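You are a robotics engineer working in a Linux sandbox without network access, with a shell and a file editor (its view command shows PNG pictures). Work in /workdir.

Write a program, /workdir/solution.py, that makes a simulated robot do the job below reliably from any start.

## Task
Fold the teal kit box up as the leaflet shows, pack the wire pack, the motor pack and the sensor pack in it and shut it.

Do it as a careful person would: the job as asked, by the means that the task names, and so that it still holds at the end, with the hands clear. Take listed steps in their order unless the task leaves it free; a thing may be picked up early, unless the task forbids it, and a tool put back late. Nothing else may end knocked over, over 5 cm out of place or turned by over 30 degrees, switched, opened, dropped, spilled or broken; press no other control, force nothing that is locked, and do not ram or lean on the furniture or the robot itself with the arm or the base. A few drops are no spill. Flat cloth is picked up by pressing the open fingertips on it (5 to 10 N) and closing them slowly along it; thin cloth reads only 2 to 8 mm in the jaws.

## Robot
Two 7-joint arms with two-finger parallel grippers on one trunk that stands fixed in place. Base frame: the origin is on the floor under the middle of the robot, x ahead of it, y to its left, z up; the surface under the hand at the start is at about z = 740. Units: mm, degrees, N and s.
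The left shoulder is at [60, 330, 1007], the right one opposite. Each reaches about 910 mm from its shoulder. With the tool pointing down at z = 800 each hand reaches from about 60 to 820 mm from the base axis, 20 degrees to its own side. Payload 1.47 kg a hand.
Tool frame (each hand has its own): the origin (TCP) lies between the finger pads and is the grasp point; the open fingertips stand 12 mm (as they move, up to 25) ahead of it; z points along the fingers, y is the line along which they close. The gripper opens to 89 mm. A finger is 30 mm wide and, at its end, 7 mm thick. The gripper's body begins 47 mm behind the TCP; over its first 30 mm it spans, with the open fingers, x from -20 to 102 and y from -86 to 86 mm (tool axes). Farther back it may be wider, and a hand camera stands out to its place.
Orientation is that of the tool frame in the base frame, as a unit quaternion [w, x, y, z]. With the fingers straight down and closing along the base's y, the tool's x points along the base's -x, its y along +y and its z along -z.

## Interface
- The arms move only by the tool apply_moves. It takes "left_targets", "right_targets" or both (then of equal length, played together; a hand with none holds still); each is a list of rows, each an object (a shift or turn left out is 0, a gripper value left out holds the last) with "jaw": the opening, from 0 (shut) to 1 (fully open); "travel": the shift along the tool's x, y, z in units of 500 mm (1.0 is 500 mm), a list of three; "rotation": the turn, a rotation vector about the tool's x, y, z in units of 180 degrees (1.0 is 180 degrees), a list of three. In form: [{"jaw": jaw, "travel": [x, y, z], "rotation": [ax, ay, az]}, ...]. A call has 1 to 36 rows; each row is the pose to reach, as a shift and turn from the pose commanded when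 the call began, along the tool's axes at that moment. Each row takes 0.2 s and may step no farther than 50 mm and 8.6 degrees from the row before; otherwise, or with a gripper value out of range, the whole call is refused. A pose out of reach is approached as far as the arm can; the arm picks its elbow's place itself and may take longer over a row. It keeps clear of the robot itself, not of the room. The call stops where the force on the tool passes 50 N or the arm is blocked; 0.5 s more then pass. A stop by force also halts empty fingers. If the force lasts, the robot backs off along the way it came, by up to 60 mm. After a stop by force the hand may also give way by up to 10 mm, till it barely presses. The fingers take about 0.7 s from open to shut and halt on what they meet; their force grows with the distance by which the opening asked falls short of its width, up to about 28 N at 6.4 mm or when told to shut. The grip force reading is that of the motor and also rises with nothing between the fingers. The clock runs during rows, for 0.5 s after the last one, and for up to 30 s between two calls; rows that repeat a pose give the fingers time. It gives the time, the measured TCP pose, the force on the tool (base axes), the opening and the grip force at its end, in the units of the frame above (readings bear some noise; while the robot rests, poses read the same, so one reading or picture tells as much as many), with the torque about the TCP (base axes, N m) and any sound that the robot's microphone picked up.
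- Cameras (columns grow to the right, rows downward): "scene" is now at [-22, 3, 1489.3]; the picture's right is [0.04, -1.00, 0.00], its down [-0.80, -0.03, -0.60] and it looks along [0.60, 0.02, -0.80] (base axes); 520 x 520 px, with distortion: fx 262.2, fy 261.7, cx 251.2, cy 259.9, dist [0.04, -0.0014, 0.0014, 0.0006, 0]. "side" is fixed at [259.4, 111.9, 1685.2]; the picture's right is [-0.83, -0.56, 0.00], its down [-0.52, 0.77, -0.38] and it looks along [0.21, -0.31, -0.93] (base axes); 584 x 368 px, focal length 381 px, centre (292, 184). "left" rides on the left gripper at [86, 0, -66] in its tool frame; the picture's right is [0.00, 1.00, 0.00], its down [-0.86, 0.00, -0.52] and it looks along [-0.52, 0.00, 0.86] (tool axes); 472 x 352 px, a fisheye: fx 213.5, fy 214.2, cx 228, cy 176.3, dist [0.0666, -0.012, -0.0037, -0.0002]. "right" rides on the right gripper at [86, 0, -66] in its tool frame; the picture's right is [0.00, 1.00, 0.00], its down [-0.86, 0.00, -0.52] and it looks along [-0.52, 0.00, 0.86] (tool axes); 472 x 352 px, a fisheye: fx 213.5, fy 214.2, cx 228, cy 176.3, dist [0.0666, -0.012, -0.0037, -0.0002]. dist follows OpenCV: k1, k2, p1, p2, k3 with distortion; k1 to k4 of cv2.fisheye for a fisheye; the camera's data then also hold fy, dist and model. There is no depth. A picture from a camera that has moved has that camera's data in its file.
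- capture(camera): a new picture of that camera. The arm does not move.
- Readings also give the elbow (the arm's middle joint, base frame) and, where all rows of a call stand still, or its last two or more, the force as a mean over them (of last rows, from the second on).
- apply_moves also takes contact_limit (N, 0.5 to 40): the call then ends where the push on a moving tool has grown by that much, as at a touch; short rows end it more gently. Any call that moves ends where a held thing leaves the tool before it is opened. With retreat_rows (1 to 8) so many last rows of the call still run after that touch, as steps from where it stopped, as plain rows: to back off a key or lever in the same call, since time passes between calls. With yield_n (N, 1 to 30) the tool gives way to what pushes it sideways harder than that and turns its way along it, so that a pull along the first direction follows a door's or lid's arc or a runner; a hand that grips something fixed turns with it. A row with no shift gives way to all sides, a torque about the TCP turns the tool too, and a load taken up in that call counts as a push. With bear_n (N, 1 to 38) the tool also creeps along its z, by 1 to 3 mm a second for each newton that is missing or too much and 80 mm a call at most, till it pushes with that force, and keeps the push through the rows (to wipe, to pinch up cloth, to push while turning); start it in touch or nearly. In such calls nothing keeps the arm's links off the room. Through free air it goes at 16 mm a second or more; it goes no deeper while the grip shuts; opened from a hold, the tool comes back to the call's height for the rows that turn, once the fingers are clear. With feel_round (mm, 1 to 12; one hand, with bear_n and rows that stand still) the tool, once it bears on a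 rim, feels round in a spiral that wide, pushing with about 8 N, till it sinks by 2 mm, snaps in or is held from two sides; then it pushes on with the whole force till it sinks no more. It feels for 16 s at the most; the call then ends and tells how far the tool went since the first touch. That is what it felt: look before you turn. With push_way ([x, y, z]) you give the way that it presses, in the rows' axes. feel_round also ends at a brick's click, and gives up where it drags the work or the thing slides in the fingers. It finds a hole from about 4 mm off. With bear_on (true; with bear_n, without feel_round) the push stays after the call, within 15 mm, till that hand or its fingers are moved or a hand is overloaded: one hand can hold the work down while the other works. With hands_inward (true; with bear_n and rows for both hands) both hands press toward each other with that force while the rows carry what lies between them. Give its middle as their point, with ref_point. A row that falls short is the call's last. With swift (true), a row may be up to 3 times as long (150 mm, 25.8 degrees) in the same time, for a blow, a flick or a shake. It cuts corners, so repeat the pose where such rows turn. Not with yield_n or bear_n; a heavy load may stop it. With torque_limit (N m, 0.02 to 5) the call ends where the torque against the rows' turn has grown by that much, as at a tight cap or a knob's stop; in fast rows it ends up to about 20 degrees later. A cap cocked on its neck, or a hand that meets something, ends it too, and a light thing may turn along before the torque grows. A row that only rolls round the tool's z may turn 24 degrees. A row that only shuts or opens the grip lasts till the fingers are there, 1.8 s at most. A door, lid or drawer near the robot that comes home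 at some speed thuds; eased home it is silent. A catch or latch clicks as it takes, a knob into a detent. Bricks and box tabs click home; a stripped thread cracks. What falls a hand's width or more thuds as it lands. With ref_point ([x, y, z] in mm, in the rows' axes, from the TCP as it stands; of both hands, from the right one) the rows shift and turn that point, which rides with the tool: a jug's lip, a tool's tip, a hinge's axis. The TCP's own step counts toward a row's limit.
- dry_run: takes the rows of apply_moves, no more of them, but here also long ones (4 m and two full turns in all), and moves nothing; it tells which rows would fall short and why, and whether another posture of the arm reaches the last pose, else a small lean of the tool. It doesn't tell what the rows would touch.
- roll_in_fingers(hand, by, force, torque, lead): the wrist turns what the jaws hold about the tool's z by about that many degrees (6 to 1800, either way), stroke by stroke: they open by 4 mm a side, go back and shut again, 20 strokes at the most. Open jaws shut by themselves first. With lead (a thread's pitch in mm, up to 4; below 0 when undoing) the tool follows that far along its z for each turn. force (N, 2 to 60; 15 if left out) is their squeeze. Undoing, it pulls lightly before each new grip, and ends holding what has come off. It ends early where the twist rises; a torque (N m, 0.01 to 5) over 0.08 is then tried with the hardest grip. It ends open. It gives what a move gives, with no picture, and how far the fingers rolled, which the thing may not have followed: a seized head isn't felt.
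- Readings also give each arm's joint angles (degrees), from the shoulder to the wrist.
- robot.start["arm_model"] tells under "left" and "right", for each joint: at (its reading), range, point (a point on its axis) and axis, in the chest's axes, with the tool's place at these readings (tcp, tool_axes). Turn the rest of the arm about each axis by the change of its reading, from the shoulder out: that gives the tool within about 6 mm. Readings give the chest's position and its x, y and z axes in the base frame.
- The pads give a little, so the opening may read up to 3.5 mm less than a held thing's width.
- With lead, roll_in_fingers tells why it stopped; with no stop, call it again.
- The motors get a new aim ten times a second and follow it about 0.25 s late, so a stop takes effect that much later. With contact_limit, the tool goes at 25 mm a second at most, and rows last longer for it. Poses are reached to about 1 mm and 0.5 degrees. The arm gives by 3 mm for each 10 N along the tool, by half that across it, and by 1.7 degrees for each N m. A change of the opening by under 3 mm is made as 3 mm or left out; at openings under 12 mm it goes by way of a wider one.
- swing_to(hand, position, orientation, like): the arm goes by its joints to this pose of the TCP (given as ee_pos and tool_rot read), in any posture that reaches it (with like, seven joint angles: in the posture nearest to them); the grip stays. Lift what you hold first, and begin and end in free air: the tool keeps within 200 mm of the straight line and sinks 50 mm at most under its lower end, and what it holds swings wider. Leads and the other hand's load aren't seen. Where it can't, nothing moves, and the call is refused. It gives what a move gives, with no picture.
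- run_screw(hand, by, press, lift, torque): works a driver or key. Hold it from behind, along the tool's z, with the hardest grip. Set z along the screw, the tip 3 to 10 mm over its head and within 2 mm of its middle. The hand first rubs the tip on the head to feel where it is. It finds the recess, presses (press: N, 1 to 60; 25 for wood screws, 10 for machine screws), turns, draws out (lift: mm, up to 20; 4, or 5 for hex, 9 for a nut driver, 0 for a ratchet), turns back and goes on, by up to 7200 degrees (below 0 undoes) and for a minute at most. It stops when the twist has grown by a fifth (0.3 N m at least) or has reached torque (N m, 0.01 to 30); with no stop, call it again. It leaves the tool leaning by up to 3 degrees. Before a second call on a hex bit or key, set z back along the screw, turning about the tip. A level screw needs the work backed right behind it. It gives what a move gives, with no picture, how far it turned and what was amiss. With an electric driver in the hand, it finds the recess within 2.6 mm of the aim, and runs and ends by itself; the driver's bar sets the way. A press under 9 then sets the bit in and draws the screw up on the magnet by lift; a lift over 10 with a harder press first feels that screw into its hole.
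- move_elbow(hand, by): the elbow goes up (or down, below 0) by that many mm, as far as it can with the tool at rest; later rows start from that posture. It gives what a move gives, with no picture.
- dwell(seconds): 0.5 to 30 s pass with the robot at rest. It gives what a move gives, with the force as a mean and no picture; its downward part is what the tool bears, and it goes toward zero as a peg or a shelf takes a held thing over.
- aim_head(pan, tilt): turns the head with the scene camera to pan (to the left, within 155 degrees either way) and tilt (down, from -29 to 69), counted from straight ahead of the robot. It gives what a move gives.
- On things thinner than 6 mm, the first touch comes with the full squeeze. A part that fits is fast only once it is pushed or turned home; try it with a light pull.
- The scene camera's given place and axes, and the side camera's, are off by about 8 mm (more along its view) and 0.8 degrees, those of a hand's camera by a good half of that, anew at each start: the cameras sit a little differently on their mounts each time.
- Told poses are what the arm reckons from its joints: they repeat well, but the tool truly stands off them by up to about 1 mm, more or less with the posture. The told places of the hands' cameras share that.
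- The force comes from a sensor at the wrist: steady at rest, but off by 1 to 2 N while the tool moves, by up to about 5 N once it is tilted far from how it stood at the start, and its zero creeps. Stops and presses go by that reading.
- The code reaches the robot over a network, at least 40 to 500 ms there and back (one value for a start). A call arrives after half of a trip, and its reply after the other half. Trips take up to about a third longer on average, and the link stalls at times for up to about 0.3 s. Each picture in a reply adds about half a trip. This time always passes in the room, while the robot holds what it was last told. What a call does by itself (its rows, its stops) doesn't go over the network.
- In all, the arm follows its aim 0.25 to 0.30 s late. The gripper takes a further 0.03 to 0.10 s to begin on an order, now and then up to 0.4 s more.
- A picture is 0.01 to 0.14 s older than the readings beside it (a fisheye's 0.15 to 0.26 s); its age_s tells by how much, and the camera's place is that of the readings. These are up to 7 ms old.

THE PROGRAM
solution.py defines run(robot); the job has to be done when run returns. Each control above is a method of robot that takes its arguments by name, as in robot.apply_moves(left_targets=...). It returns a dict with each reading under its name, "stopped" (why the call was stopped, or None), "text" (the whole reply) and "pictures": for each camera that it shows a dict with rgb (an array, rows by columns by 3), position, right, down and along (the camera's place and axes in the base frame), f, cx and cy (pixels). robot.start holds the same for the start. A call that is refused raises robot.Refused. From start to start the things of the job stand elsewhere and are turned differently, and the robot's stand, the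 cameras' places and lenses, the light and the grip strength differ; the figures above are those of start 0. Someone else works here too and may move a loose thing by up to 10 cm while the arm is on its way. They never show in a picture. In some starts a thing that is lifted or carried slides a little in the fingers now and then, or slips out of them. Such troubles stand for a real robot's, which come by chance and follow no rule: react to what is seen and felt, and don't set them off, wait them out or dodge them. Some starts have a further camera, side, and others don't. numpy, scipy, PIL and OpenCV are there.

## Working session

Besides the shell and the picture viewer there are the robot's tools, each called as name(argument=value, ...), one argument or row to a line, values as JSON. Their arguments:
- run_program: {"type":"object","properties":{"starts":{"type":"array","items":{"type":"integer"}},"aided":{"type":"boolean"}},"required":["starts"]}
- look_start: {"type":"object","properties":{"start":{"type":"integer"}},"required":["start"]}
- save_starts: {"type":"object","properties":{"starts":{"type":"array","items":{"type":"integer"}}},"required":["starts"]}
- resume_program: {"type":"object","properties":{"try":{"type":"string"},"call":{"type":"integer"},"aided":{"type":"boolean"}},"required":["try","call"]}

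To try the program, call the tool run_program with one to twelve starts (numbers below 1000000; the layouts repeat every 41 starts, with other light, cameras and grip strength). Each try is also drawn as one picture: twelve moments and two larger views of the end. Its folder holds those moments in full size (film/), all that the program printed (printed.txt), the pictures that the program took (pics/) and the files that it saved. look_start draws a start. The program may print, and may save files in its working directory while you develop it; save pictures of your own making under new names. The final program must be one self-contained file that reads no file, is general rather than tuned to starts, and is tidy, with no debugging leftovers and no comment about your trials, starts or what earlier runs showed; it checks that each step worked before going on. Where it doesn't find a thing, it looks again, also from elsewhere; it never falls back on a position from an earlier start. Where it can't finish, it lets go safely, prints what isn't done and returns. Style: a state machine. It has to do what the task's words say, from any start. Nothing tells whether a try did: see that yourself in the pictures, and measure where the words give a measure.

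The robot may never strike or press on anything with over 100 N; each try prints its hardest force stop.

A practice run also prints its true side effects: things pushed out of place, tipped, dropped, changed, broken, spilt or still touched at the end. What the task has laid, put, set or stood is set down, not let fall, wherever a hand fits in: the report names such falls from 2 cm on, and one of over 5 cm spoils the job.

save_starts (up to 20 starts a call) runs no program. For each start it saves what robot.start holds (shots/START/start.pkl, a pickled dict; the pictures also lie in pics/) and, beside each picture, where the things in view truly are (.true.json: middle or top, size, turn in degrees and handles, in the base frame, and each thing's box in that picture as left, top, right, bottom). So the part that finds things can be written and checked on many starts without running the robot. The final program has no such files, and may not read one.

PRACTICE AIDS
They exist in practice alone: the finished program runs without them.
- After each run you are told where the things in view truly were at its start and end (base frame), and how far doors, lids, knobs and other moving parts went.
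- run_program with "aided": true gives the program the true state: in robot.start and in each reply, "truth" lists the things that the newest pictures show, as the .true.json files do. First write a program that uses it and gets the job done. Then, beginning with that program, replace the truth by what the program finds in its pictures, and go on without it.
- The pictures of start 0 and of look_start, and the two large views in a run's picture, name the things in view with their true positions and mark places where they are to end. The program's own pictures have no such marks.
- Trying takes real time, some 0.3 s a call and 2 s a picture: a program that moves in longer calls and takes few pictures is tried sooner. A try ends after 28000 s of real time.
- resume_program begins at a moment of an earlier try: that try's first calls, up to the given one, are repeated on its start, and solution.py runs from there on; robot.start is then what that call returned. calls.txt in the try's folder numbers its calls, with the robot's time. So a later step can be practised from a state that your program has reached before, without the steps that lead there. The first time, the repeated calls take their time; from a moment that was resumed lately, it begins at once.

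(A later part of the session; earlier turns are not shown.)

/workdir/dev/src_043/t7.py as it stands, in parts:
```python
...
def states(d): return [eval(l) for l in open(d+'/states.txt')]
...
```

View /workdir/runs/046_start5/film/04_110s.png

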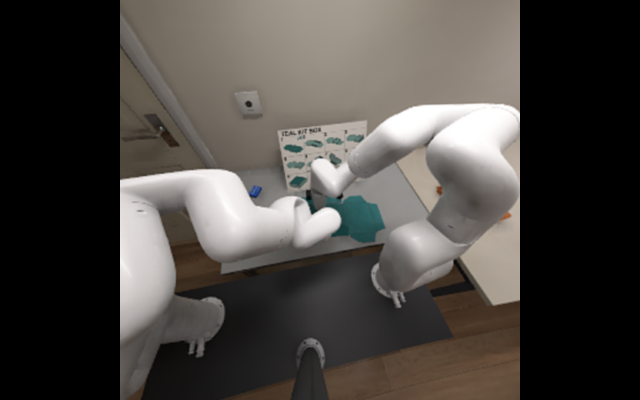

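```bash
cd /workdir && grep -n "" runs/046_start5/log.txt | sed -n 1,20p | cut -c1-250; python3 - <<'E'
import ast
for l in open('/workdir/runs/046_start5/states.txt'):
    d=eval(l)
    if d['calls']>50 and d['calls']<100: print(d['calls'],d['state'],d['job']['box'],d['job']['table'],d['job']['packs'])
E
```

```text
1:survey #0 0s
2:calibrate #6 12s
3:  cal z739.5 err(0.4 0.2 -0.0) table (185 298 -0) (344 -724 -264) 3
4:fold_sides #32 58s
5:  glance #40 err(0.7 0.2 0.0) ag0.84
6:  look #63 (355 -123 -6) err(0.4 -0.8 0.1) ag0.98 NS=88/87.8 NBE=-15/-14.9 NFE=-15/-15.1
7:  pick #68 motor pack right (378 194) err(0.4 -0.4 0.1) o40.0
8:   ! #70 right hand out of reach, approached as far as the arm can: row 2 (row 2: the arm would meet the other arm; short by 12.0 mm and 1.0 degrees)
9:   ! #71 right hand out of reach, approached as far as the arm can: row 1 (row 1: the arm would meet the other arm; short by 6.0 mm and 0.0 degrees)
10:   ! #72 right hand out of reach, approached as far as the arm can: row 1 (row 1: the arm would meet the other arm; short by 6.0 mm and 0.0 degrees)
11:  SETBACK #78 a hand can't get to its place
12:recover #78 148s
13:  look #88 (355 -123 -6) err(0.6 -0.4 0.1) ag0.98 
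14:fold_sides #88 164s
15:  pick #93 motor pack right (379 194) err(0.3 -0.4 -0.5) o40.0
16:   ! #95 right hand out of reach, approached as far as the arm can: row 2 (row 2: the arm would meet the other arm; short by 9.0 mm and 0.0 degrees)
17:   ! #96 right hand out of reach, approached as far as the arm can: row 1 (row 1: the arm would meet the other arm; short by 4.0 mm and 0.0 degrees)
18:   ! #97 right hand out of reach, approached as far as the arm can: row 1 (row 1: the arm would meet the other arm; short by 5.0 mm and 0.0 degrees)
19:  SETBACK #103 a hand can't get to its place
20:recover #103 190s
63 fold_sides (354.60629478672644, -122.9792990864291, 739.5249161228764, -5.6554483928061074) ((185.0330876295252, 298.0911567154499, 739.5249161228764, -0.5), (344.0, -724.0, -264.0)) {'wire pack': (293.0829117123275, 203.8922162657117, 739.5249161228764, 106.52070235038411), 'motor pack': (373.5603087534915, 189.97949748131663, 739.5249161228764, 11.96862557455799), 'sensor pack': (572.6175294846191, 168.11275115422822, 739.5249161228764, -26.30634642875819)}
78 recover (354.60629478672644, -122.9792990864291, 739.5249161228764, -5.6554483928061074) ((185.0330876295252, 298.0911567154499, 739.5249161228764, -0.5), (344.0, -724.0, -264.0)) {'wire pack': (293.0829117123275, 203.8922162657117, 739.5249161228764, 106.52070235038411), 'motor pack': (378.4304023912071, 193.5924477192604, 739.5249161228764, -2.8541862847346806), 'sensor pack': (572.6175294846191, 168.11275115422822, 739.5249161228764, -26.30634642875819)}
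88 fold_sides (354.7805666797785, -122.67097275181143, 739.5249161228764, -5.673356240609024) ((185.0330876295252, 298.0911567154499, 739.5249161228764, -0.5), (344.0, -724.0, -264.0)) {'wire pack': (293.28244879370874, 206.1960097459718, 739.5249161228764, 108.36190235078067), 'motor pack': (375.078469413896, 190.26156575043157, 739.5249161228764, 10.799175819515739), 'sensor pack': (576.142110079282, 172.045562042623, 739.5249161228764, -27.25354742190254)}
```

```bash
cd /workdir && grep -n "" runs/046_start28/log.txt | tail -32 | cut -c1-200; python3 - <<'E'
for l in open('/workdir/runs/046_start28/states.txt'):
    d=eval(l)
    if d['state']=='pack': print(d['calls'],[round(x) for x in d['job']['box']],d['job']['table'],{k:[round(x) for x in v] for k,v in d['job']['packs'].items()})
E
```

```text
8:  slide (416 -69 -19) -> (405 -70 0) err(0.9 0.9 0.0)
9:  look #78 (404 -70 0) err(-0.2 1.1 0.1) ag0.96 
10:  glance #87 err(0.2 2.0 0.1) ag0.95
11:  look #111 (402 -70 -0) err(-0.1 1.1 0.1) ag0.92 FS=89/88.1 FBE=-16/-15.4 FFE=-16/-15.4
12:turn_ears #111 239s
13:  glance #119 err(-0.2 2.2 0.0) ag0.93
14:  glance #126 err(0.9 0.4 -0.2) ag0.91
15:  look #136 (402 -70 -0) err(-0.0 1.0 0.1) ag0.94 NS=84/83.3 NBE=79/82.2 FS=85/83.7 FBE=79/82.4
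16:  glance #143 err(-0.5 1.9 0.2) ag0.87
17:  glance #150 err(0.6 0.6 0.1) ag0.83
18:  look #160 (402 -70 -0) err(-0.2 1.2 0.1) ag0.92 NS=86/85.6 NFE=79/81.2 FS=85/84.3 FFE=80/81.6
19:roll_front #160 380s
20:  glance #167 err(0.5 0.9 -0.1) ag0.94
21:  look #189 (402 -71 -0) err(-0.3 0.8 0.1) ag0.83 WT=82/84.7
22:square_sides #189 442s
23:  look #207 (402 -71 -0) err(-0.0 1.3 0.1) ag0.85 NS=89/88.1 FS=90/88.8
24:lock_front #207 484s
25:  glance #213 err(0.4 1.2 -0.7) ag0.85
26:   ! #262 heard: click, click
27:  look #269 (404 -71 -0) err(-0.0 0.5 -0.0) ag0.89 FW=88/89.5
28:pack #269 589s
29:  pick #274 sensor pack left (523 220) err(-0.3 -0.5 -0.0) o61.4
30:  pick #285 sensor pack left (524 243) err(-0.6 -0.2 -0.3) o61.4
31:  pick #296 sensor pack left (524 243) err(0.8 -0.5 0.1) o61.4
32:  pick #307 sensor pack left (523 242) err(-0.1 0.4 0.2) o61.4
33:  pick #318 sensor pack left (524 242) err(-0.1 -1.0 -0.3) o61.4
34:  pick #329 sensor pack left (524 242) err(0.0 0.2 -0.1) o61.4
35:  pick #340 sensor pack left (524 243) err(-0.2 -0.1 -0.2) o61.4
36:  pick #351 sensor pack left (524 243) err(-0.2 -0.3 -0.3) o61.4
37:  pick #362 sensor pack left (524 242) err(0.1 -0.7 -0.1) o61.4
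38:  pick #373 sensor pack left (523 242) err(0.4 -0.4 -0.5) o61.4
39:END 804s cpu 16s FW=89.5 WT=82.8 IW=96.3 BW=0.1 LID=-0.2 FLAP=0.1 NS=90.2 NWG=0.1 NBE=82 NFE=89.6 FS=89.9 FWG=0.1 FBE=82.2 FFE=89.6
269 [404, -71, 740, 0] ((239.70139565924052, 345.079389499647, 739.8268580499678, 0.0), (332.0, -644.0, -184.0)) {'wire pack': [622, 202, 740, 41], 'motor pack': [393, 190, 740, 75], 'sensor pack': [523, 221, 740, 53]}
280 [404, -71, 740, 0] ((239.70139565924052, 345.079389499647, 739.8268580499678, 0.0), (332.0, -644.0, -184.0)) {'wire pack': [622, 202, 740, 41], 'motor pack': [393, 190, 740, 75], 'sensor pack': [524, 241, 740, 90]}
291 [404, -71, 740, 0] ((239.70139565924052, 345.079389499647, 739.8268580499678, 0.0), (332.0, -644.0, -184.0)) {'wire pack': [622, 202, 740, 41], 'motor pack': [393, 190, 740, 75], 'sensor pack': [524, 241, 740, 90]}
302 [404, -71, 740, 0] ((239.70139565924052, 345.079389499647, 739.8268580499678, 0.0), (332.0, -644.0, -184.0)) {'wire pack': [622, 202, 740, 41], 'motor pack': [393, 190, 740, 75], 'sensor pack': [524, 241, 740, 90]}
313 [404, -71, 740, 0] ((239.70139565924052, 345.079389499647, 739.8268580499678, 0.0), (332.0, -644.0, -184.0)) {'wire pack': [622, 202, 740, 41], 'motor pack': [393, 190, 740, 75], 'sensor pack': [524, 241, 740, 90]}
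324 [404, -71, 740, 0] ((239.70139565924052, 345.079389499647, 739.8268580499678, 0.0), (332.0, -644.0, -184.0)) {'wire pack': [622, 202, 740, 41], 'motor pack': [393, 190, 740, 75], 'sensor pack': [524, 241, 740, 90]}
335 [404, -71, 740, 0] ((239.70139565924052, 345.079389499647, 739.8268580499678, 0.0), (332.0, -644.0, -184.0)) {'wire pack': [622, 202, 740, 41], 'motor pack': [393, 190, 740, 75], 'sensor pack': [524, 241, 740, 90]}
346 [404, -71, 740, 0] ((239.70139565924052, 345.079389499647, 739.8268580499678, 0.0), (332.0, -644.0, -184.0)) {'wire pack': [622, 202, 740, 41], 'motor pack': [393, 190, 740, 75], 'sensor pack': [524, 241, 740, 90]}
357 [404, -71, 740, 0] ((239.70139565924052, 345.079389499647, 739.8268580499678, 0.0), (332.0, -644.0, -184.0)) {'wire pack': [622, 202, 740, 41], 'motor pack': [393, 190, 740, 75], 'sensor pack': [524, 241, 740, 90]}
368 [404, -71, 740, 0] ((239.70139565924052, 345.079389499647, 739.8268580499678, 0.0), (332.0, -644.0, -184.0)) {'wire pack': [622, 202, 740, 41], 'motor pack': [393, 190, 740, 75], 'sensor pack': [524, 241, 740, 90]}
```

View /workdir/runs/046_start28/film.png

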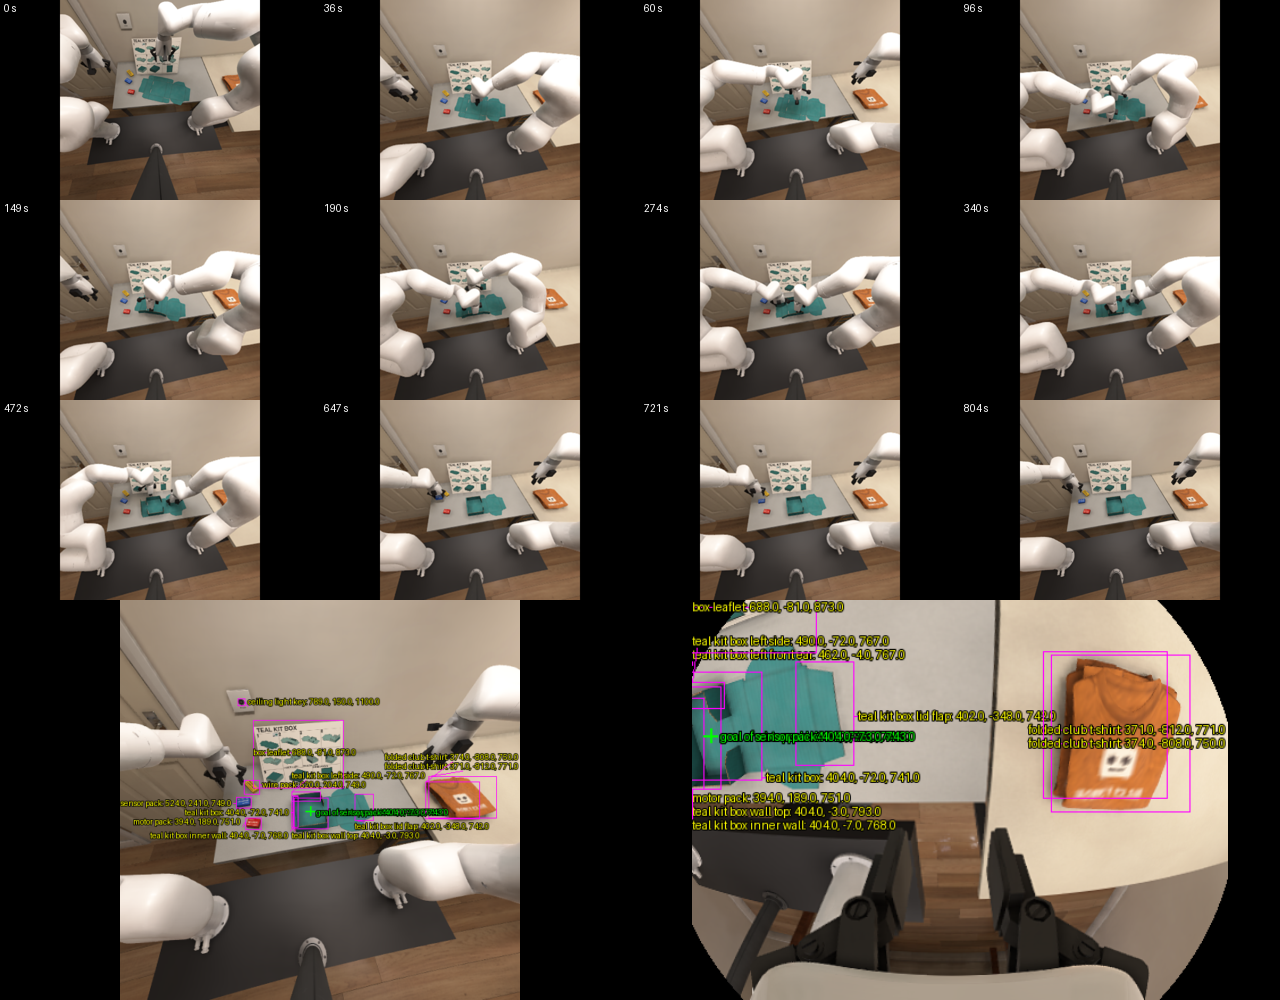

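```bash
cd /workdir && ./T 046_start21 523 600 'BW|LID|FLAP|NWG|FWG' b | cut -c1-200; grep -n "" runs/046_start21/log.txt | sed -n 30,60p | cut -c1-200
```

```text
#524 L(41 22 120) F(0 1 0) o3 e-9 R(-61 -229 119) F(0 0 0) o23 e-9 b(0 1 -1) FLAP=62 NWG=85
#525 L(51 6 105) F(0 1 0) o0 e-16 R(-79 -224 108) F(0 0 1) o23 e-20 b(0 1 -1) FLAP=62 NWG=85
#526 L(50 8 32) F(0 1 0) o0 e-24 b(0 1 -1) FLAP=62 NWG=85
#527 L(51 8 30) F(0 1 0) o0 e-24 b(0 1 -1) FLAP=62 NWG=85
#528 L(50 8 23) F(-2 1 10) o0 e-25 b(0 1 -1) FLAP=62 NWG=85
#529 L(50 8 23) F(-1 0 18) o0 e-25 b(0 1 -1) FLAP=62 NWG=85
#531 R(-79 -193 18) F(0 0 1) o23 e-1 b(0 1 -1) FLAP=62 NWG=85
#532 R(-81 -193 18) F(-1 0 1) o3 e-1 b(0 1 0) FLAP=62 NWG=90
#533 R(-81 -101 122) F(-3 -5 5) o3 e-2 b(0 1 -1) BW=65 LID=6 FLAP=62 NWG=90
#535 R(-80 -164 84) F(-1 -2 2) o3 e-2 b(1 3 -1) LID=3 FLAP=62 NWG=90
#536 R(-80 -164 82) F(0 0 0) o24 e-2 b(1 3 -1) FLAP=62 NWG=90
#537 R(-81 -168 153) F(0 0 0) o24 e-3 b(1 2 -1) BW=30 FLAP=62 NWG=90
#538 L(49 9 113) F(0 1 0) o0 e-14 b(1 2 -1) BW=30 FLAP=62 NWG=90
#539 L(0 78 176) F(0 1 0) o18 e11 R(-5 -180 228) F(0 0 1) o21 e4 b(1 2 -1) FLAP=62 NWG=90 FWG=90
#540 L(-5 83 181) F(0 1 0) o18 e11 R(2 -180 234) F(0 0 0) o21 e4 b(1 2 -1) FLAP=62 NWG=90 FWG=90
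#541 L(-4 83 181) F(0 1 0) o18 e11 R(2 -167 241) F(0 -1 0) o21 e6 b(1 2 -1) FLAP=62 NWG=90 FWG=90
#544 L(0 71 120) F(0 1 0) o5 e20 R(7 -259 196) F(0 -1 1) o6 e-9 b(0 1 -1) FLAP=62 NWG=90 FWG=90
#545 L(-2 59 107) F(1 1 -1) o0 e64 R(5 -291 182) F(1 0 1) o0 e0 b(0 1 -1) FLAP=62
#547 L(-1 60 75) F(1 2 -1) o0 e65 b(-1 1 -1) BW=30 FLAP=62
#548 L(-1 60 72) F(1 1 0) o0 e65 b(-1 1 -1) BW=30 FLAP=62
#549 L(-1 61 67) F(2 1 16) o0 e66 b(-1 1 -1) BW=29 FLAP=62
#550 L(-1 61 67) F(2 1 18) o0 e66 b(-1 1 -1) BW=28 FLAP=62
#551 L(-1 61 66) F(1 0 21) o0 e66 b(-1 1 -1) BW=27 FLAP=62
#552 R(3 -222 48) F(0 -1 1) o0 e14 b(-1 1 -1) FLAP=62 NWG=90 FWG=90
#553 R(2 -198 97) F(0 0 1) o0 e8 b(-1 1 -1) LID=3 FLAP=62 NWG=90 FWG=90
#554 R(3 -165 129) F(1 0 1) o0 e2 b(-1 1 -1) LID=5 FLAP=62 NWG=90 FWG=90
#555 R(2 -111 154) F(0 -1 1) o0 e-1 T1 b(-1 1 -1) LID=8 FLAP=62 NWG=90 FWG=90
#556 R(0 -51 156) F(0 -1 1) o0 e0 T1 b(-1 1 -1) LID=12 FLAP=62 NWG=90 FWG=90
#557 R(-1 -33 129) F(1 -1 2) o0 e2 b(0 1 -1) BW=90 LID=29 FLAP=62 NWG=90 FWG=90
#558 R(0 -28 103) F(1 -1 4) o0 e4 b(-1 1 -1) BW=90 LID=43 FLAP=62 NWG=90 FWG=90
#559 R(0 -55 63) F(1 -1 2) o83 e7 b(-1 1 -1) BW=90 LID=45 FLAP=62 NWG=90
#560 R(-1 -52 63) F(1 -1 2) o80 e7 b(-1 1 -1) BW=90 LID=47 FLAP=62 NWG=90
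#561 L(-1 60 77) F(1 1 -1) o0 e66 b(-1 2 -1) BW=90 LID=46 FLAP=62 NWG=90
#562 L(-1 150 108) F(1 2 -1) o0 e70 b(-1 2 0) BW=90 LID=46 FLAP=62 NWG=90 FWG=90
#563 R(0 -52 56) F(2 -1 3) o76 e6 b(-1 6 0) BW=90 LID=60 FLAP=62 NWG=90 FWG=90
#564 L(2 144 130) F(0 2 0) o0 e34 b(-1 6 0) BW=90 LID=60 FLAP=62 NWG=90 FWG=90
#565 L(1 86 108) F(0 2 0) o0 e31 b(-1 6 0) BW=90 LID=60 FLAP=62 NWG=90 FWG=90
#566 L(1 75 91) F(0 2 0) o0 e31 b(-1 6 0) BW=90 LID=61 FLAP=72 NWG=90
#567 L(0 75 91) F(0 2 0) o0 e31 R(0 -53 54) F(1 -2 2) o76 e6 b(-1 7 0) BW=90 LID=63 FLAP=66 NWG=90
#568 L(0 69 86) F(0 3 1) o0 e28 R(0 -52 54) F(1 -1 1) o76 e6 b(-1 7 0) BW=90 LID=64 FLAP=81 NWG=90
#569 L(1 63 82) F(0 4 0) o0 e25 R(0 -52 55) F(0 -2 2) o76 e6 b(-1 6 0) BW=89 LID=65 FLAP=94 NWG=90
#570 L(0 57 82) F(1 4 0) o0 e19 R(0 -52 56) F(0 -3 4) o77 e6 b(-1 6 0) BW=85 LID=68 FLAP=100 NWG=90
#571 L(0 59 82) F(0 8 1) o0 e12 R(0 -49 55) F(1 -5 4) o68 e6 b(0 2 0) BW=85 LID=72 FLAP=98 NWG=90
#572 L(-1 62 75) F(-1 7 1) o0 e12 R(-1 -46 54) F(0 -4 5) o74 e6 b(0 0 0) BW=86 LID=75 FLAP=92 NWG=90
#573 L(0 64 71) F(-1 6 4) o0 e13 R(0 -44 53) F(-1 -4 6) o74 e6 b(0 -1 0) BW=86 LID=77 FLAP=92 NWG=90
#574 L(0 66 63) F(0 6 5) o0 e14 R(0 -44 55) F(-3 -6 12) o73 e5 b(0 0 0) BW=86 LID=77 FLAP=92 NWG=90
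#575 L(-2 67 61) F(0 1 0) o0 e14 R(0 -43 56) F(-4 -5 19) o74 e5 b(1 1 0) BW=86 LID=77 FLAP=91 NWG=90
#576 L(-1 157 111) F(0 1 0) o0 e22 b(2 2 1) BW=86 LID=77 FLAP=91 NWG=90 FWG=89
#577 R(-1 -47 46) F(1 -2 9) o69 e6 b(2 3 1) BW=86 LID=77 FLAP=90 NWG=90 FWG=89
#579 R(-1 -57 46) F(-1 -1 3) o78 e6 b(-1 10 1) BW=86 LID=77 FLAP=90 NWG=90 FWG=89
#580 R(-1 -107 145) F(0 0 0) o76 e-3 b(0 11 0) BW=86 LID=77 FLAP=90 NWG=90
#582 L(-2 75 181) F(0 1 0) o20 e5 R(-2 -175 241) F(0 0 1) o20 e-3 b(0 11 1) LID=77 FLAP=90 NWG=90 FWG=89
#585 R(2 -50 136) F(1 0 1) o81 e1 b(-1 0 -1) BW=86 LID=77 FLAP=90 NWG=90 FWG=89
#586 R(1 -50 55) F(0 0 1) o81 e9 b(-1 0 -1) BW=86 LID=77 FLAP=90 NWG=90 FWG=89
#587 R(1 -46 52) F(1 0 1) o74 e9 b(-1 1 -1) BW=86 LID=77 FLAP=90 NWG=90 FWG=89
#588 L(-2 148 131) F(0 1 0) o0 e41 b(-1 1 -1) BW=86 LID=77 FLAP=90 NWG=90 FWG=89
#589 L(-1 82 70) F(0 1 0) o0 e20 b(0 1 -1) BW=86 LID=77 FLAP=90 NWG=90
#590 L(-1 65 69) F(0 4 0) o0 e19 b(0 -1 -1) BW=86 LID=76 FLAP=91 NWG=90
#591 L(-1 65 69) F(0 4 0) o0 e19 R(1 -45 53) F(0 -4 6) o73 e8 b(0 -1 -1) BW=86 LID=77 FLAP=91 NWG=90
#592 L(1 67 63) F(0 5 4) o0 e19 R(1 -44 55) F(-4 -7 13) o74 e8 b(0 -1 -1) BW=86 LID=77 FLAP=91 NWG=90
#593 L(-2 68 60) F(0 1 0) o0 e19 R(1 -44 57) F(-4 -5 18) o74 e8 b(1 1 -1) BW=86 LID=77 FLAP=91 NWG=90
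#594 L(-2 158 111) F(0 1 0) o0 e27 b(2 1 0) BW=86 LID=77 FLAP=90 NWG=90 FWG=89
#595 R(1 -42 60) F(-6 -5 28) o75 e8 b(2 1 0) BW=86 LID=77 FLAP=90 NWG=90 FWG=89
#597 R(1 -46 57) F(1 0 16) o79 e8 b(3 2 0) BW=86 LID=77 FLAP=90 NWG=90 FWG=89
#598 R(-3 -99 146) F(0 0 0) o76 e-4 b(3 2 0) BW=86 LID=77 FLAP=90 NWG=90
#600 L(-9 83 182) F(0 1 0) o20 e7 R(-3 -167 241) F(0 0 0) o20 e-5 b(3 2 0) LID=77 FLAP=90 NWG=90 FWG=89
30:roll_front #231 541s
31:  glance #237 err(1.3 -0.8 0.4) ag0.92
32:  look #260 (415 -109 -1) err(0.9 -1.2 0.4) ag0.88 WT=84/81.9
33:square_sides #260 604s
34:  look #278 (415 -108 -1) err(1.0 -0.9 0.5) ag0.89 NS=87/87.6 FS=94/91.8
35:lock_front #278 648s
36:  glance #284 err(1.9 -0.4 0.3) ag0.88
37:   ! #325 heard: click, click
38:  look #332 (415 -109 -1) err(-0.1 -1.1 0.6) ag0.91 FW=89/89.5
39:pack #332 741s
40:  pick #337 wire pack right (320 -526) err(1.9 -0.6 0.3) o35.6
41:  look #347 (413 -108 -1) err(-0.0 -0.9 0.5) ag0.92 
42:  pick #353 motor pack left (551 103) err(-0.5 -0.3 -0.3) o56.1
43:  look #362 (414 -109 -1) err(0.4 -1.1 0.7) ag0.94 
44:  pick #367 sensor pack left (630 21) err(-1.9 -1.0 -0.3) o61.7
45:  look #376 (414 -110 -1) err(-0.2 -1.1 0.5) ag0.92 
46:fold_wings #376 841s
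47:  glance #378 err(1.3 0.2 0.0) ag0.86
48:  slide (414 -110 -1) -> (417 -1 1) err(1.6 -1.4 0.1)
49:  look #386 (415 -0 2) err(0.4 -0.6 0.8) ag0.89 
50:  glance #394 err(-2.9 0.5 0.8) ag0.96
51:  look #420 (416 -0 2) err(0.2 -1.1 0.6) ag0.90 NWG=79/78.7
52:  glance #429 err(-2.3 0.4 0.6) ag0.89
53:  look #439 (416 -0 2) err(0.3 -1.0 0.6) ag0.91 NWG=80/80.4
54:  glance #448 err(-2.7 0.2 0.8) ag0.94
55:  look #458 (416 -1 2) err(0.6 -1.1 0.7) ag0.90 NWG=85/84.7
56:  glance #468 err(1.9 -0.9 0.3) ag0.93
57:  look #492 (415 -0 2) err(0.5 -0.7 0.8) ag0.91 FWG=92/90.5
58:fold_flap #492 1134s
59:  glance #502 err(1.0 -0.8 0.2) ag0.76
60:  look #523 (415 -0 2) err(0.3 -1.4 0.7) ag0.89 FLAP=64/62.4
```

```bash
cd /workdir && ls runs/046_start21/film; ./T 046_start20 1 900 'BW|LID|FLAP|NWG|FWG' b | tail -42 | cut -c1-200
```

```text
00_0s.png
01_47s.png
02_96s.png
03_151s.png
04_271s.png
05_418s.png
06_644s.png
07_795s.png
08_988s.png
09_1228s.png
10_1514s.png
11_1786s.png
#476 R(-82 -157 88) F(-2 -1 3) o3 e2 b(1 1 -1) LID=1 FLAP=63 NWG=90
#477 R(-82 -158 87) F(0 1 1) o24 e2 b(1 1 -1) FLAP=63 NWG=90
#478 R(-82 -157 157) F(0 1 0) o24 e4 b(1 1 0) BW=33 FLAP=63 NWG=90
#479 L(48 8 113) F(0 -1 0) o0 e4 b(1 1 -1) BW=33 FLAP=63 NWG=90
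#480 L(3 79 174) F(0 -1 0) o18 e0 R(-5 -165 234) F(0 1 1) o21 e3 b(1 1 -1) FLAP=63 NWG=90 FWG=91
#481 L(-2 84 180) F(0 0 0) o18 e0 R(1 -166 240) F(0 1 1) o21 e3 b(1 1 -1) FLAP=63 NWG=90 FWG=91
#484 L(3 71 119) F(0 -1 0) o4 e0 R(5 -258 194) F(0 1 1) o6 e0 b(0 0 0) FLAP=63 NWG=90 FWG=91
#485 L(0 60 107) F(0 -1 0) o0 e2 R(1 -290 179) F(0 1 1) o0 e2 b(0 0 0) FLAP=63
#487 L(-1 59 73) F(0 -1 0) o0 e3 b(0 1 0) BW=33 FLAP=63
#488 L(-1 59 70) F(0 -1 0) o0 e3 b(0 1 0) BW=33 FLAP=63
#489 L(-1 59 66) F(-3 -1 15) o0 e4 b(0 1 0) BW=31 FLAP=63
#490 L(-1 59 66) F(-1 -2 19) o0 e4 b(0 1 0) BW=30 FLAP=63
#491 L(-1 59 66) F(-1 0 21) o0 e4 b(0 1 0) BW=30 FLAP=63
#492 R(0 -220 55) F(0 1 1) o0 e4 b(0 1 0) FLAP=63 NWG=90 FWG=91
#493 R(1 -198 96) F(0 1 0) o0 e2 b(0 1 0) LID=1 FLAP=63 NWG=90 FWG=91
#494 R(1 -165 128) F(-1 1 0) o0 e1 b(0 1 0) LID=4 FLAP=63 NWG=90 FWG=91
#495 R(1 -111 153) F(0 1 0) o0 e1 b(0 1 0) LID=7 FLAP=63 NWG=90 FWG=91
#496 R(1 -51 155) F(-1 0 1) o0 e1 b(0 1 0) LID=12 FLAP=63 NWG=90 FWG=91
#497 R(0 -32 127) F(-1 0 2) o0 e1 b(0 2 0) BW=90 LID=28 FLAP=63 NWG=90 FWG=91
#498 R(1 -29 101) F(0 1 3) o0 e0 b(0 1 0) BW=90 LID=42 FLAP=63 NWG=90 FWG=91
#499 R(0 -56 62) F(-1 1 2) o83 e0 b(0 1 0) BW=90 LID=44 FLAP=63 FWG=91
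#500 R(1 -53 61) F(0 0 1) o80 e0 b(0 1 0) BW=90 LID=45 FLAP=63 FWG=91
#501 L(-1 59 78) F(0 -1 0) o0 e3 b(0 2 0) BW=90 LID=45 FLAP=63 FWG=91
#502 L(-1 148 108) F(0 -1 0) o0 e1 b(0 2 0) BW=90 LID=45 FLAP=63 NWG=90 FWG=91
#503 R(1 -51 55) F(0 1 3) o76 e1 b(-1 6 0) BW=90 LID=60 FLAP=63 NWG=90 FWG=91
#504 L(0 144 130) F(0 0 0) o0 e0 b(0 6 0) BW=90 LID=60 FLAP=63 NWG=90 FWG=91
#505 L(2 87 105) F(0 0 0) o0 e0 b(-1 6 0) BW=90 LID=60 FLAP=63 NWG=90 FWG=91
#506 L(2 75 89) F(0 0 1) o0 e1 b(-1 5 0) BW=90 LID=60 FLAP=74 FWG=91
#507 L(2 75 89) F(0 0 0) o0 e1 R(2 -52 53) F(0 1 2) o76 e1 b(-1 6 0) BW=90 LID=63 FLAP=69 FWG=91
#508 L(2 70 84) F(0 1 1) o0 e1 R(1 -52 53) F(0 0 2) o76 e1 b(-1 6 0) BW=90 LID=64 FLAP=81 FWG=91
#509 L(2 63 80) F(1 1 1) o0 e1 R(1 -52 53) F(0 0 2) o76 e1 b(-1 5 0) BW=89 LID=65 FLAP=94 FWG=91
#510 L(1 59 80) F(-1 2 0) o0 e1 R(1 -52 54) F(-1 -1 4) o76 e1 b(0 5 0) BW=86 LID=67 FLAP=100 FWG=91
#511 L(1 56 80) F(0 3 -1) o0 e1 R(1 -50 55) F(-2 -1 7) o75 e1 b(0 4 0) BW=84 LID=69 FLAP=106 FWG=91
#512 L(1 58 74) F(1 3 -1) o0 e1 R(1 -49 54) F(-1 -1 6) o75 e1 b(0 4 0) BW=85 LID=72 FLAP=106 FWG=90
#513 L(1 61 66) F(0 3 -1) o0 e2 R(1 -49 52) F(-1 -1 7) o73 e1 b(0 4 0) BW=86 LID=75 FLAP=105 FWG=90
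#514 L(0 64 58) F(0 3 -1) o0 e2 R(1 -46 50) F(-1 0 7) o72 e2 b(1 3 0) BW=86 LID=79 FLAP=102 FWG=90
#515 L(0 67 58) F(0 2 -1) o0 e2 R(2 -45 48) F(-1 0 7) o70 e2 b(1 3 0) BW=87 LID=83 FLAP=93 FWG=90
#516 L(1 152 109) F(0 -1 0) o0 e0 b(-1 6 0) BW=87 LID=86 FLAP=92 NWG=89 FWG=90
#517 R(1 -49 40) F(0 1 3) o67 e2 b(0 6 0) BW=88 LID=95 FLAP=84 NWG=89 FWG=90
#519 R(1 -52 43) F(0 1 1) o75 e2 b(0 6 0) BW=88 LID=95 FLAP=84 NWG=89 FWG=90
#520 R(1 -103 143) F(0 1 1) o75 e1 b(0 6 0) BW=88 LID=95 FLAP=84 FWG=90
#522 L(1 79 179) F(0 0 0) o20 e1 R(0 -171 239) F(0 1 1) o20 e0 b(0 6 0) LID=95 FLAP=84 NWG=89 FWG=90
```

```bash
cd /workdir && sed -n 563,578p runs/046_start21/calls.txt | cut -c1-260; for r in 044 046; do for d in runs/${r}_*; do n=$(grep -n "shut_lid" $d/trace.txt | grep -c "L(.*R("); echo -n "$(basename $d): "; grep "shut_lid" $d/trace.txt | grep "L(.*R(.*BW" | tail -9 | python3 -c "
import sys,re
o=[]
for l in sys.stdin:
    m=re.search(r'R\(.*?\) F\(.*?\) o(\d+)',l); a=dict(re.findall(r'([A-Z]+)=(-?\d+)',l)); o.append('%s:%s/%s/%s'%(m[1],a.get('BW'),a.get('LID'),a.get('FLAP')))
print(' '.join(o[2:]))"; done; done
```

```text
563 1296.4 s apply_moves
564 1300.3 s apply_moves
565 1301.6 s apply_moves
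566 1303.5 s apply_moves
567 1304.5 s apply_moves
568 1306.0 s apply_moves
569 1307.5 s apply_moves
570 1309.0 s apply_moves
571 1311.5 s apply_moves
572 1312.8 s apply_moves
573 1314.2 s apply_moves
574 1315.7 s apply_moves
575 1317.0 s apply_moves
576 1319.4 s apply_moves
577 1321.5 s apply_moves
578 1330.4 s dwell
044_start10: 75:86/68/100 75:85/70/102 74:85/73/101 74:86/76/100 72:86/80/98 70:87/84/92 69:87/87/91
044_start11: 76:86/68/100 75:84/69/105 75:85/72/107 73:86/75/102 72:86/80/96 68:88/86/92 68:88/86/92
044_start12: 76:87/68/98 77:85/70/99 75:85/73/100 74:86/76/99 72:86/81/94 69:88/86/92 69:87/87/91
044_start14: 76:89/64/91 76:89/64/100 75:84/69/103 75:85/71/104 73:86/75/102 71:86/79/98 68:87/86/92
044_start15: 76:86/67/101 77:84/69/105 75:85/72/105 74:86/75/103 73:86/79/97 69:87/88/91 69:87/88/91
044_start17: 76:85/70/102 75:85/72/101 73:86/76/100 71:86/81/93 71:86/81/93 68:88/86/92 68:87/87/91
044_start21: 
044_start27: 
044_start3: 
044_start5: 
044_start6: 74:89/64/96 75:86/67/102 75:84/69/107 75:85/71/107 74:86/74/107 72:86/78/104 70:87/84/93
044_start9: 
046_start18: 77:87/66/102 75:84/68/107 75:85/71/107 73:86/74/106 72:86/79/100 69:87/83/93 69:87/86/92
046_start20: 76:89/65/94 76:86/67/100 75:84/69/106 75:85/72/106 73:86/75/105 72:86/79/102 70:87/83/93
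046_start21: 72:86/77/90 68:86/77/90 69:86/77/90 70:86/77/90 74:86/77/91 74:86/77/91 73:86/77/90
046_start23: 76:84/70/103 73:85/72/101 74:85/73/103 74:86/75/103 71:86/81/98 70:87/84/92 69:87/87/91
046_start24: 76:89/65/95 77:85/68/100 77:84/69/106 75:85/72/106 74:86/75/103 73:86/81/93 70:89/86/92
046_start25: 75:88/65/100 75:84/68/103 76:84/68/113 76:85/71/113 74:85/74/114 73:86/78/111 71:86/82/93
046_start26: 74:87/69/98 75:85/71/99 75:85/73/100 74:86/77/97 72:86/81/93 69:88/86/92 69:87/87/91
046_start27: 76:85/70/101 75:85/73/101 74:86/76/100 71:86/79/93 72:86/80/94 70:88/86/92 69:88/86/92
046_start28: 
046_start3: 75:85/70/101 74:85/72/98 76:85/73/102 73:86/76/103 72:86/80/100 71:87/84/93 69:87/87/91
046_start5: 
046_start9: 76:84/69/102 77:84/69/109 76:85/72/109 74:86/75/106 72:86/80/97 69:87/91/89 70:87/91/89
```

```bash
cd /workdir && ./T 046_start21 33 62 'NS|FS' b | cut -c1-160; sed -n 3,14p runs/046_start21/log.txt | cut -c1-200; echo; ./L2 046 20 27 18 3 | cut -c1-260
```

```text
#34 L(232 555 262) F(0 0 0) o40 e-9 R(0 -1 74) F(0 0 0) o0 e-1 b(0 1 0) 
#35 R(0 -1 12) F(0 0 0) o0 e0 b(0 1 0) 
#36 R(0 -1 8) F(0 -1 0) o0 e0 b(0 1 0) 
#37 R(0 0 4) F(-2 1 12) o0 e0 b(0 1 0) 
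#38 R(0 0 4) F(0 -1 14) o0 e0 b(0 1 0) 
#39 R(1 14 5) F(-1 0 3) o0 e0 b(-2 -11 0) 
#40 R(-1 14 151) F(0 0 -1) o0 e1 b(-2 -12 0) 
#41 L(208 512 262) F(0 0 0) o40 e-9 R(-1 14 257) F(0 0 0) o0 e1 b(-2 -12 0) 
#42 L(250 562 331) F(0 0 0) o40 e-5 R(-56 -179 331) F(0 0 0) o40 e-11 b(-2 -12 0) 
#47 L(-36 90 184) F(0 0 0) o20 e16 R(0 -165 181) F(0 0 0) o20 e1 b(0 0 0) 
#48 L(-39 92 181) F(0 0 0) o20 e16 R(0 -164 181) F(0 0 0) o20 e1 b(0 0 0) 
#51 L(59 171 131) F(0 0 0) o45 e12 R(-63 -2 83) F(0 0 0) o0 e12 b(0 0 0) 
#53 R(-62 0 12) F(0 0 0) o0 e6 b(0 0 0) 
#54 R(-62 0 8) F(0 0 0) o0 e6 b(0 0 0) 
#55 R(-63 0 4) F(-8 -1 34) o0 e5 b(0 0 0) 
#56 R(-63 0 4) F(-3 0 39) o0 e5 b(0 0 -1) 
#57 L(120 1 104) F(0 0 0) o45 e4 b(0 0 -1) 
#59 L(120 -1 8) F(0 0 0) o45 e3 b(1 1 -1) 
#60 L(121 0 4) F(0 0 0) o45 e3 b(1 1 -1) 
#61 L(120 0 3) F(0 0 0) o45 e3 b(1 1 -1) 
#62 L(120 0 3) F(0 0 1) o45 e3 b(1 1 -1) 
  cal z741.0 err(0.2 -0.6 0.3) table (239 141 1) (332 -728 -252) 3
fold_sides #33 69s
   ! #39 stopped in row 16 (right hand): the force on the tool passed its limit at 50 N (the readings are from after the stop); the commanded pose is now the measured one
  SETBACK #39 stopped in row 16 (right hand): the force on the tool passed its limit at 50 N (the readings are from after the stop); the commanded pose is now the m
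recover #39 85s
  look #50 (383 -214 23) err(-0.0 -0.1 0.2) ag0.98 
fold_sides #50 102s
  glance #58 err(-0.8 -1.0 0.5) ag0.81
  look #85 (383 -214 23) err(0.0 -0.7 0.4) ag0.98 FS=78/77.7 FBE=-13/-13.0 FFE=-14/-13.0
  glance #94 err(-2.5 -0.7 0.4) ag0.63
  look #106 (382 -215 23) err(-0.0 -0.6 0.5) ag0.94 FS=95/94.4 FBE=-38/-38.9 FFE=-39/-38.9
  pick #111 wire pack right (338 66) err(1.5 0.6 -0.0) o35.6

== 046_start18:  survey#0 librate#6 z740.0 err(-0.5 -0.1 0.3)  d_sides#33 [NS=89 NBE=-17 NFE=-18] pick:mL slide (413 -108 0) [FS=89 FBE=-18 FFE=-20] rn_ears#129 [NS=84 FS=90] [NS=84 FS=86] l_front#179 [WT=84] e_sides#207 [NS=89 FS=91] k_front#225
  SETBACK #253 the inner wall is stuck on the ears
 recover#253
  look #265 (410 -109 -0) err(-0.7 -0.3 0.2) ag0.83 WT=43/86.3 IW=56/5.0
 rn_ears#265 l_front#265 e_sides#265 [NS=89 FS=90] k_front#283 <click, click> [FW=91] pack#318 pick:wL pick:mL pick:sL d_wings#363 slide (413 -8 0) [NWG=91] [FWG=79] [FWG=95] ld_flap#460 [FLAP=65] ise_lid#492
  !#502 right row 16: arm would meet other arm; short by 4 mm and 2 degrees)
 [BW=30 LID=3] hut_lid#512 check#549
  look #553 (410 -1 1) err(-1.1 -0.2 0.9) ag0.82 LID=87/95.1 FLAP=90/84.5
END 1070s cpu 33s FW=89.5 WT=94.9 IW=84.3 BW=87.7 LID=95.1 FLAP=84.5 NS=89.8 NWG=89 NBE=89.5 NFE=89.6 FS=89.8 FWG=92.8 FBE=89.5 FFE=89.6
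== 046_start20:  survey#0 librate#6 z739.6 err(-0.3 0.5 -0.1)  d_sides#34
  !#57 stopped in row 3 (right): force on tool passed its limit at 50 N ; 
  SETBACK #57 stopped in row 3 (right hand): the force on the tool passed its limit at 50 N (the readings are 
 recover#57
  !#58 left row 3: arm would meet other arm; short by 6 mm and 0 degrees)
 [FS=22] d_sides#69
  SETBACK #89 the finger missed the edge
 recover#89
  look #101 (477 -170 11) err(0.3 -0.2 -0.0) ag0.99 FS=28/32.4
 d_sides#101 [FS=93 FBE=-30 FFE=-32] slide (457 -148 0) [NS=87 NFE=-14] rn_ears#169 [NS=82 FS=85] [NS=84 FS=87] l_front#220 [WT=84] e_sides#248 [NS=88 FS=94] k_front#267 <click, click> [FW=88] pack#312 pick:wR pick:mL pick:sR d_wings#356 slide (487 -13 0) [NWG
  look #524 (487 -7 1) err(0.0 -0.1 1.0) ag0.73 LID=88/95.1 FLAP=90/84.5
END 1121s cpu 30s FW=89.5 WT=94.9 IW=84.2 BW=87.7 LID=95.1 FLAP=84.5 NS=89.8 NWG=88.9 NBE=89.5 NFE=89.6 FS=89.8 FWG=89.8 FBE=89.5 FFE=89.6
== 046_start27:  survey#0 librate#6 z739.5 err(0.5 1.5 -0.1)  d_sides#33 [NS=91 NBE=-25 NFE=-26] slide (493 -109 1) [FS=89 FBE=-17 FFE=-18] rn_ears#113 [NS=86 FS=84] [NS=86 FS=83] l_front#163 [WT=86] e_sides#192 [NS=92 FS=90] k_front#211 <click, click> [FW=90]
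  !#333 stopped in row 2 (left): arm was blocked (hand on something outside); 
  SETBACK #333 stopped in row 2 (left hand): the arm was blocked (hand on something outside); the commanded po
 recover#333 d_wings#344 [NWG=91] [FWG=92] ld_flap#413 [FLAP=65] ise_lid#445 [BW=30 LID=4] hut_lid#465 check#503
  look #507 (492 -6 1) err(0.2 -1.0 0.4) ag0.80 FLAP=90/84.9
END 1146s cpu 26s FW=89.5 WT=94.9 IW=84.3 BW=87.7 LID=94.8 FLAP=84.9 NS=89.8 NWG=88.8 NBE=89.5 NFE=89.6 FS=89.8 FWG=89.9 FBE=89.5 FFE=89.6
== 046_start3:  survey#0 librate#6 z739.9 err(0.1 0.4 0.1)  d_sides#32
  !#54 left row 2: arm would meet other arm; short by 4 mm and 0 degrees)
 [NS=86] pick:mL pick:sL slide (361 -21 -2) [FS=89 FBE=-18 FFE=-19] rn_ears#139 [NS=83 FS=84] [NS=83 FS=89] l_front#187 [WT=83] e_sides#216 [NS=87 FS=90] k_front#234 <click, click> [FW=87] pack#285
  SETBACK #287 the wire pack isn't where it was
 recover#287 pack#297 pick:wR pick:mL pick:sL d_wings#343 [NWG=80] [NWG=93] [FWG=92] ld_flap#429 [FLAP=64] ise_lid#464 slide (402 -71 1) [BW=31 LID=1] hut_lid#496
  glance #499 err(1.2 2.8 0.0) ag0.77
  SETBACK #504 the hand found no hold
 recover#504
  look #514 (400 -75 1) err(0.1 -3.9 -0.2) ag0.68
 ise_lid#514 hut_lid#514 check#552
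  look #556 (400 -66 1) err(0.5 -0.9 0.2) ag0.85 FLAP=90/85.4
END 1149s cpu 30s FW=89.4 WT=88.9 IW=90.4 BW=87.6 LID=94.3 FLAP=85.4 NS=89.6 NWG=89.8 NBE=89.5 NFE=89.6 FS=89.6 FWG=89.7 FBE=89.5 FFE=89.6
```

```bash
cd /workdir && ./T 046_start20 35 90 'NS|FS' b | cut -c1-160 | awk 'NR<=3 || NR>=10'; echo; ./T 046_start27 322 335 'NWG' b | cut -c1-160; echo; grep -h "force" runs/046_start2[01]/printed.txt | head; cat runs/046_start21/printed.txt | head
```

```text
#35 L(-63 1 83) F(0 0 0) o0 e12 R(60 -170 130) F(0 0 0) o45 e5 b(0 0 0) 
#37 L(-62 1 10) F(0 0 0) o0 e12 b(0 -1 0) 
#38 L(-62 0 6) F(0 0 0) o0 e12 b(0 -1 0) 
#46 R(121 2 3) F(-1 0 1) o45 e8 b(0 -1 0) 
#47 R(114 1 3) F(2 0 0) o46 e8 b(0 -1 0) 
#48 R(113 1 4) F(10 1 0) o47 e8 b(0 -1 0) FS=2
#49 R(112 1 13) F(10 1 -1) o47 e8 b(0 -1 0) FS=12
#50 R(108 1 23) F(10 0 1) o48 e8 b(0 -1 0) FS=24
#51 R(103 1 32) F(10 0 2) o47 e8 b(0 -1 0) FS=35
#52 R(97 1 39) F(9 0 5) o47 e7 b(0 -1 0) FS=46
#53 R(89 1 46) F(8 0 6) o47 e7 b(-1 -1 0) FS=58
#54 R(81 0 50) F(7 1 8) o47 e6 b(-1 -1 0) FS=69
#55 R(103 1 33) F(8 0 6) o47 e7 b(-1 -1 0) FS=37
#56 R(129 1 36) F(0 0 0) o45 e8 b(-1 -1 0) FS=31
#57 R(143 1 17) F(0 0 0) o0 e8 b(0 -1 0) FS=24
#58 L(-63 2 47) F(0 0 0) o0 e12 b(-1 -1 0) FS=24
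#59 R(153 0 150) F(0 1 0) o0 e8 b(-1 -1 0) FS=24
#60 L(-63 2 154) F(0 0 0) o0 e10 R(153 0 256) F(0 0 0) o0 e7 b(-1 -1 0) FS=24
#61 L(-63 2 159) F(0 0 0) o0 e10 R(153 0 255) F(0 0 0) o0 e7 b(-1 -1 0) FS=24
#62 L(-63 2 159) F(0 0 0) o0 e10 R(153 0 255) F(0 0 0) o0 e7 b(-1 -1 0) FS=24
#67 L(-16 87 181) F(0 0 0) o18 e13 R(1 -164 180) F(0 0 0) o18 e0 b(-1 -1 0) 
#70 L(-61 0 82) F(0 0 0) o0 e20 R(61 -169 129) F(0 1 0) o45 e-3 b(0 0 0) FS=24
#72 L(-62 0 10) F(0 0 0) o0 e22 b(0 0 0) FS=24
#73 L(-62 0 7) F(0 0 0) o0 e22 b(0 0 0) FS=24
#74 L(-62 1 3) F(-1 3 17) o0 e22 b(0 0 0) FS=24
#75 L(-62 1 3) F(1 -1 26) o0 e22 b(0 0 0) FS=24
#76 L(-62 1 3) F(0 1 32) o0 e22 b(0 0 0) FS=24
#77 L(-62 1 3) F(0 -1 35) o0 e21 b(0 0 0) FS=24
#78 R(121 -1 102) F(0 0 0) o45 e-8 b(0 0 0) FS=24
#80 R(121 1 6) F(0 1 0) o45 e-10 b(0 -1 0) FS=24
#81 R(122 1 4) F(0 0 4) o45 e-10 b(0 -1 0) FS=19
#82 R(122 1 4) F(-1 0 3) o45 e-10 b(0 -1 0) FS=19
#83 R(114 1 3) F(0 1 0) o45 e-10 b(0 -1 0) FS=24
#84 R(109 1 3) F(0 0 3) o45 e-9 b(0 -1 0) FS=24
#85 R(108 1 3) F(3 1 2) o45 e-9 b(0 -1 0) FS=26
#86 R(105 1 3) F(4 0 2) o45 e-9 b(0 -1 0) FS=31
#87 R(102 1 3) F(4 1 2) o45 e-9 b(0 -1 0) FS=37
#88 R(98 1 3) F(4 1 2) o45 e-9 b(0 -1 0) FS=42
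#89 R(96 1 3) F(4 1 2) o45 e-9 b(0 -1 0) FS=46
#90 L(-53 2 53) F(0 0 -1) o0 e20 b(-9 -1 1) FS=34

#322 L(-1 84 180) F(1 0 0) o20 e-1 R(1 -166 181) F(0 0 0) o21 e1 b(0 0 0) 
#325 L(58 -205 86) F(1 0 -1) o0 e8 R(-60 -375 129) F(0 0 0) o43 e0 b(0 1 0) 
#327 L(58 -205 13) F(1 1 -1) o0 e9 b(0 1 0) 
#328 L(59 -206 10) F(1 0 -1) o0 e9 b(0 1 0) 
#329 L(57 -205 4) F(0 0 11) o0 e9 b(0 1 0) 
#330 L(57 -204 4) F(2 -1 19) o0 e9 b(0 1 0) 
#331 L(57 -204 4) F(2 0 26) o0 e9 b(0 1 0) 
#332 L(57 -204 3) F(1 0 31) o0 e10 b(0 1 0) 
#333 L(57 -204 5) F(1 1 1) o0 e10 b(0 1 0) 
#334 L(56 -180 148) F(1 0 -1) o0 e8 b(0 1 0) 
#335 R(-59 -375 150) F(0 0 0) o46 e0 b(0 1 0) 

Setback in fold_sides: stopped in row 3 (right hand): the force on the tool passed its limit at 50 N (the readings are from after the stop); the commanded pose is now the measured one
Setback in fold_sides: stopped in row 16 (right hand): the force on the tool passed its limit at 50 N (the readings are from after the stop); the commanded pose is now the measured one
Setback in fold_sides: stopped in row 16 (right hand): the force on the tool passed its limit at 50 N (the readings are from after the stop); the commanded pose is now the measured one
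Not done: raise the back wall, shut the lid, see that it stays shut.
```

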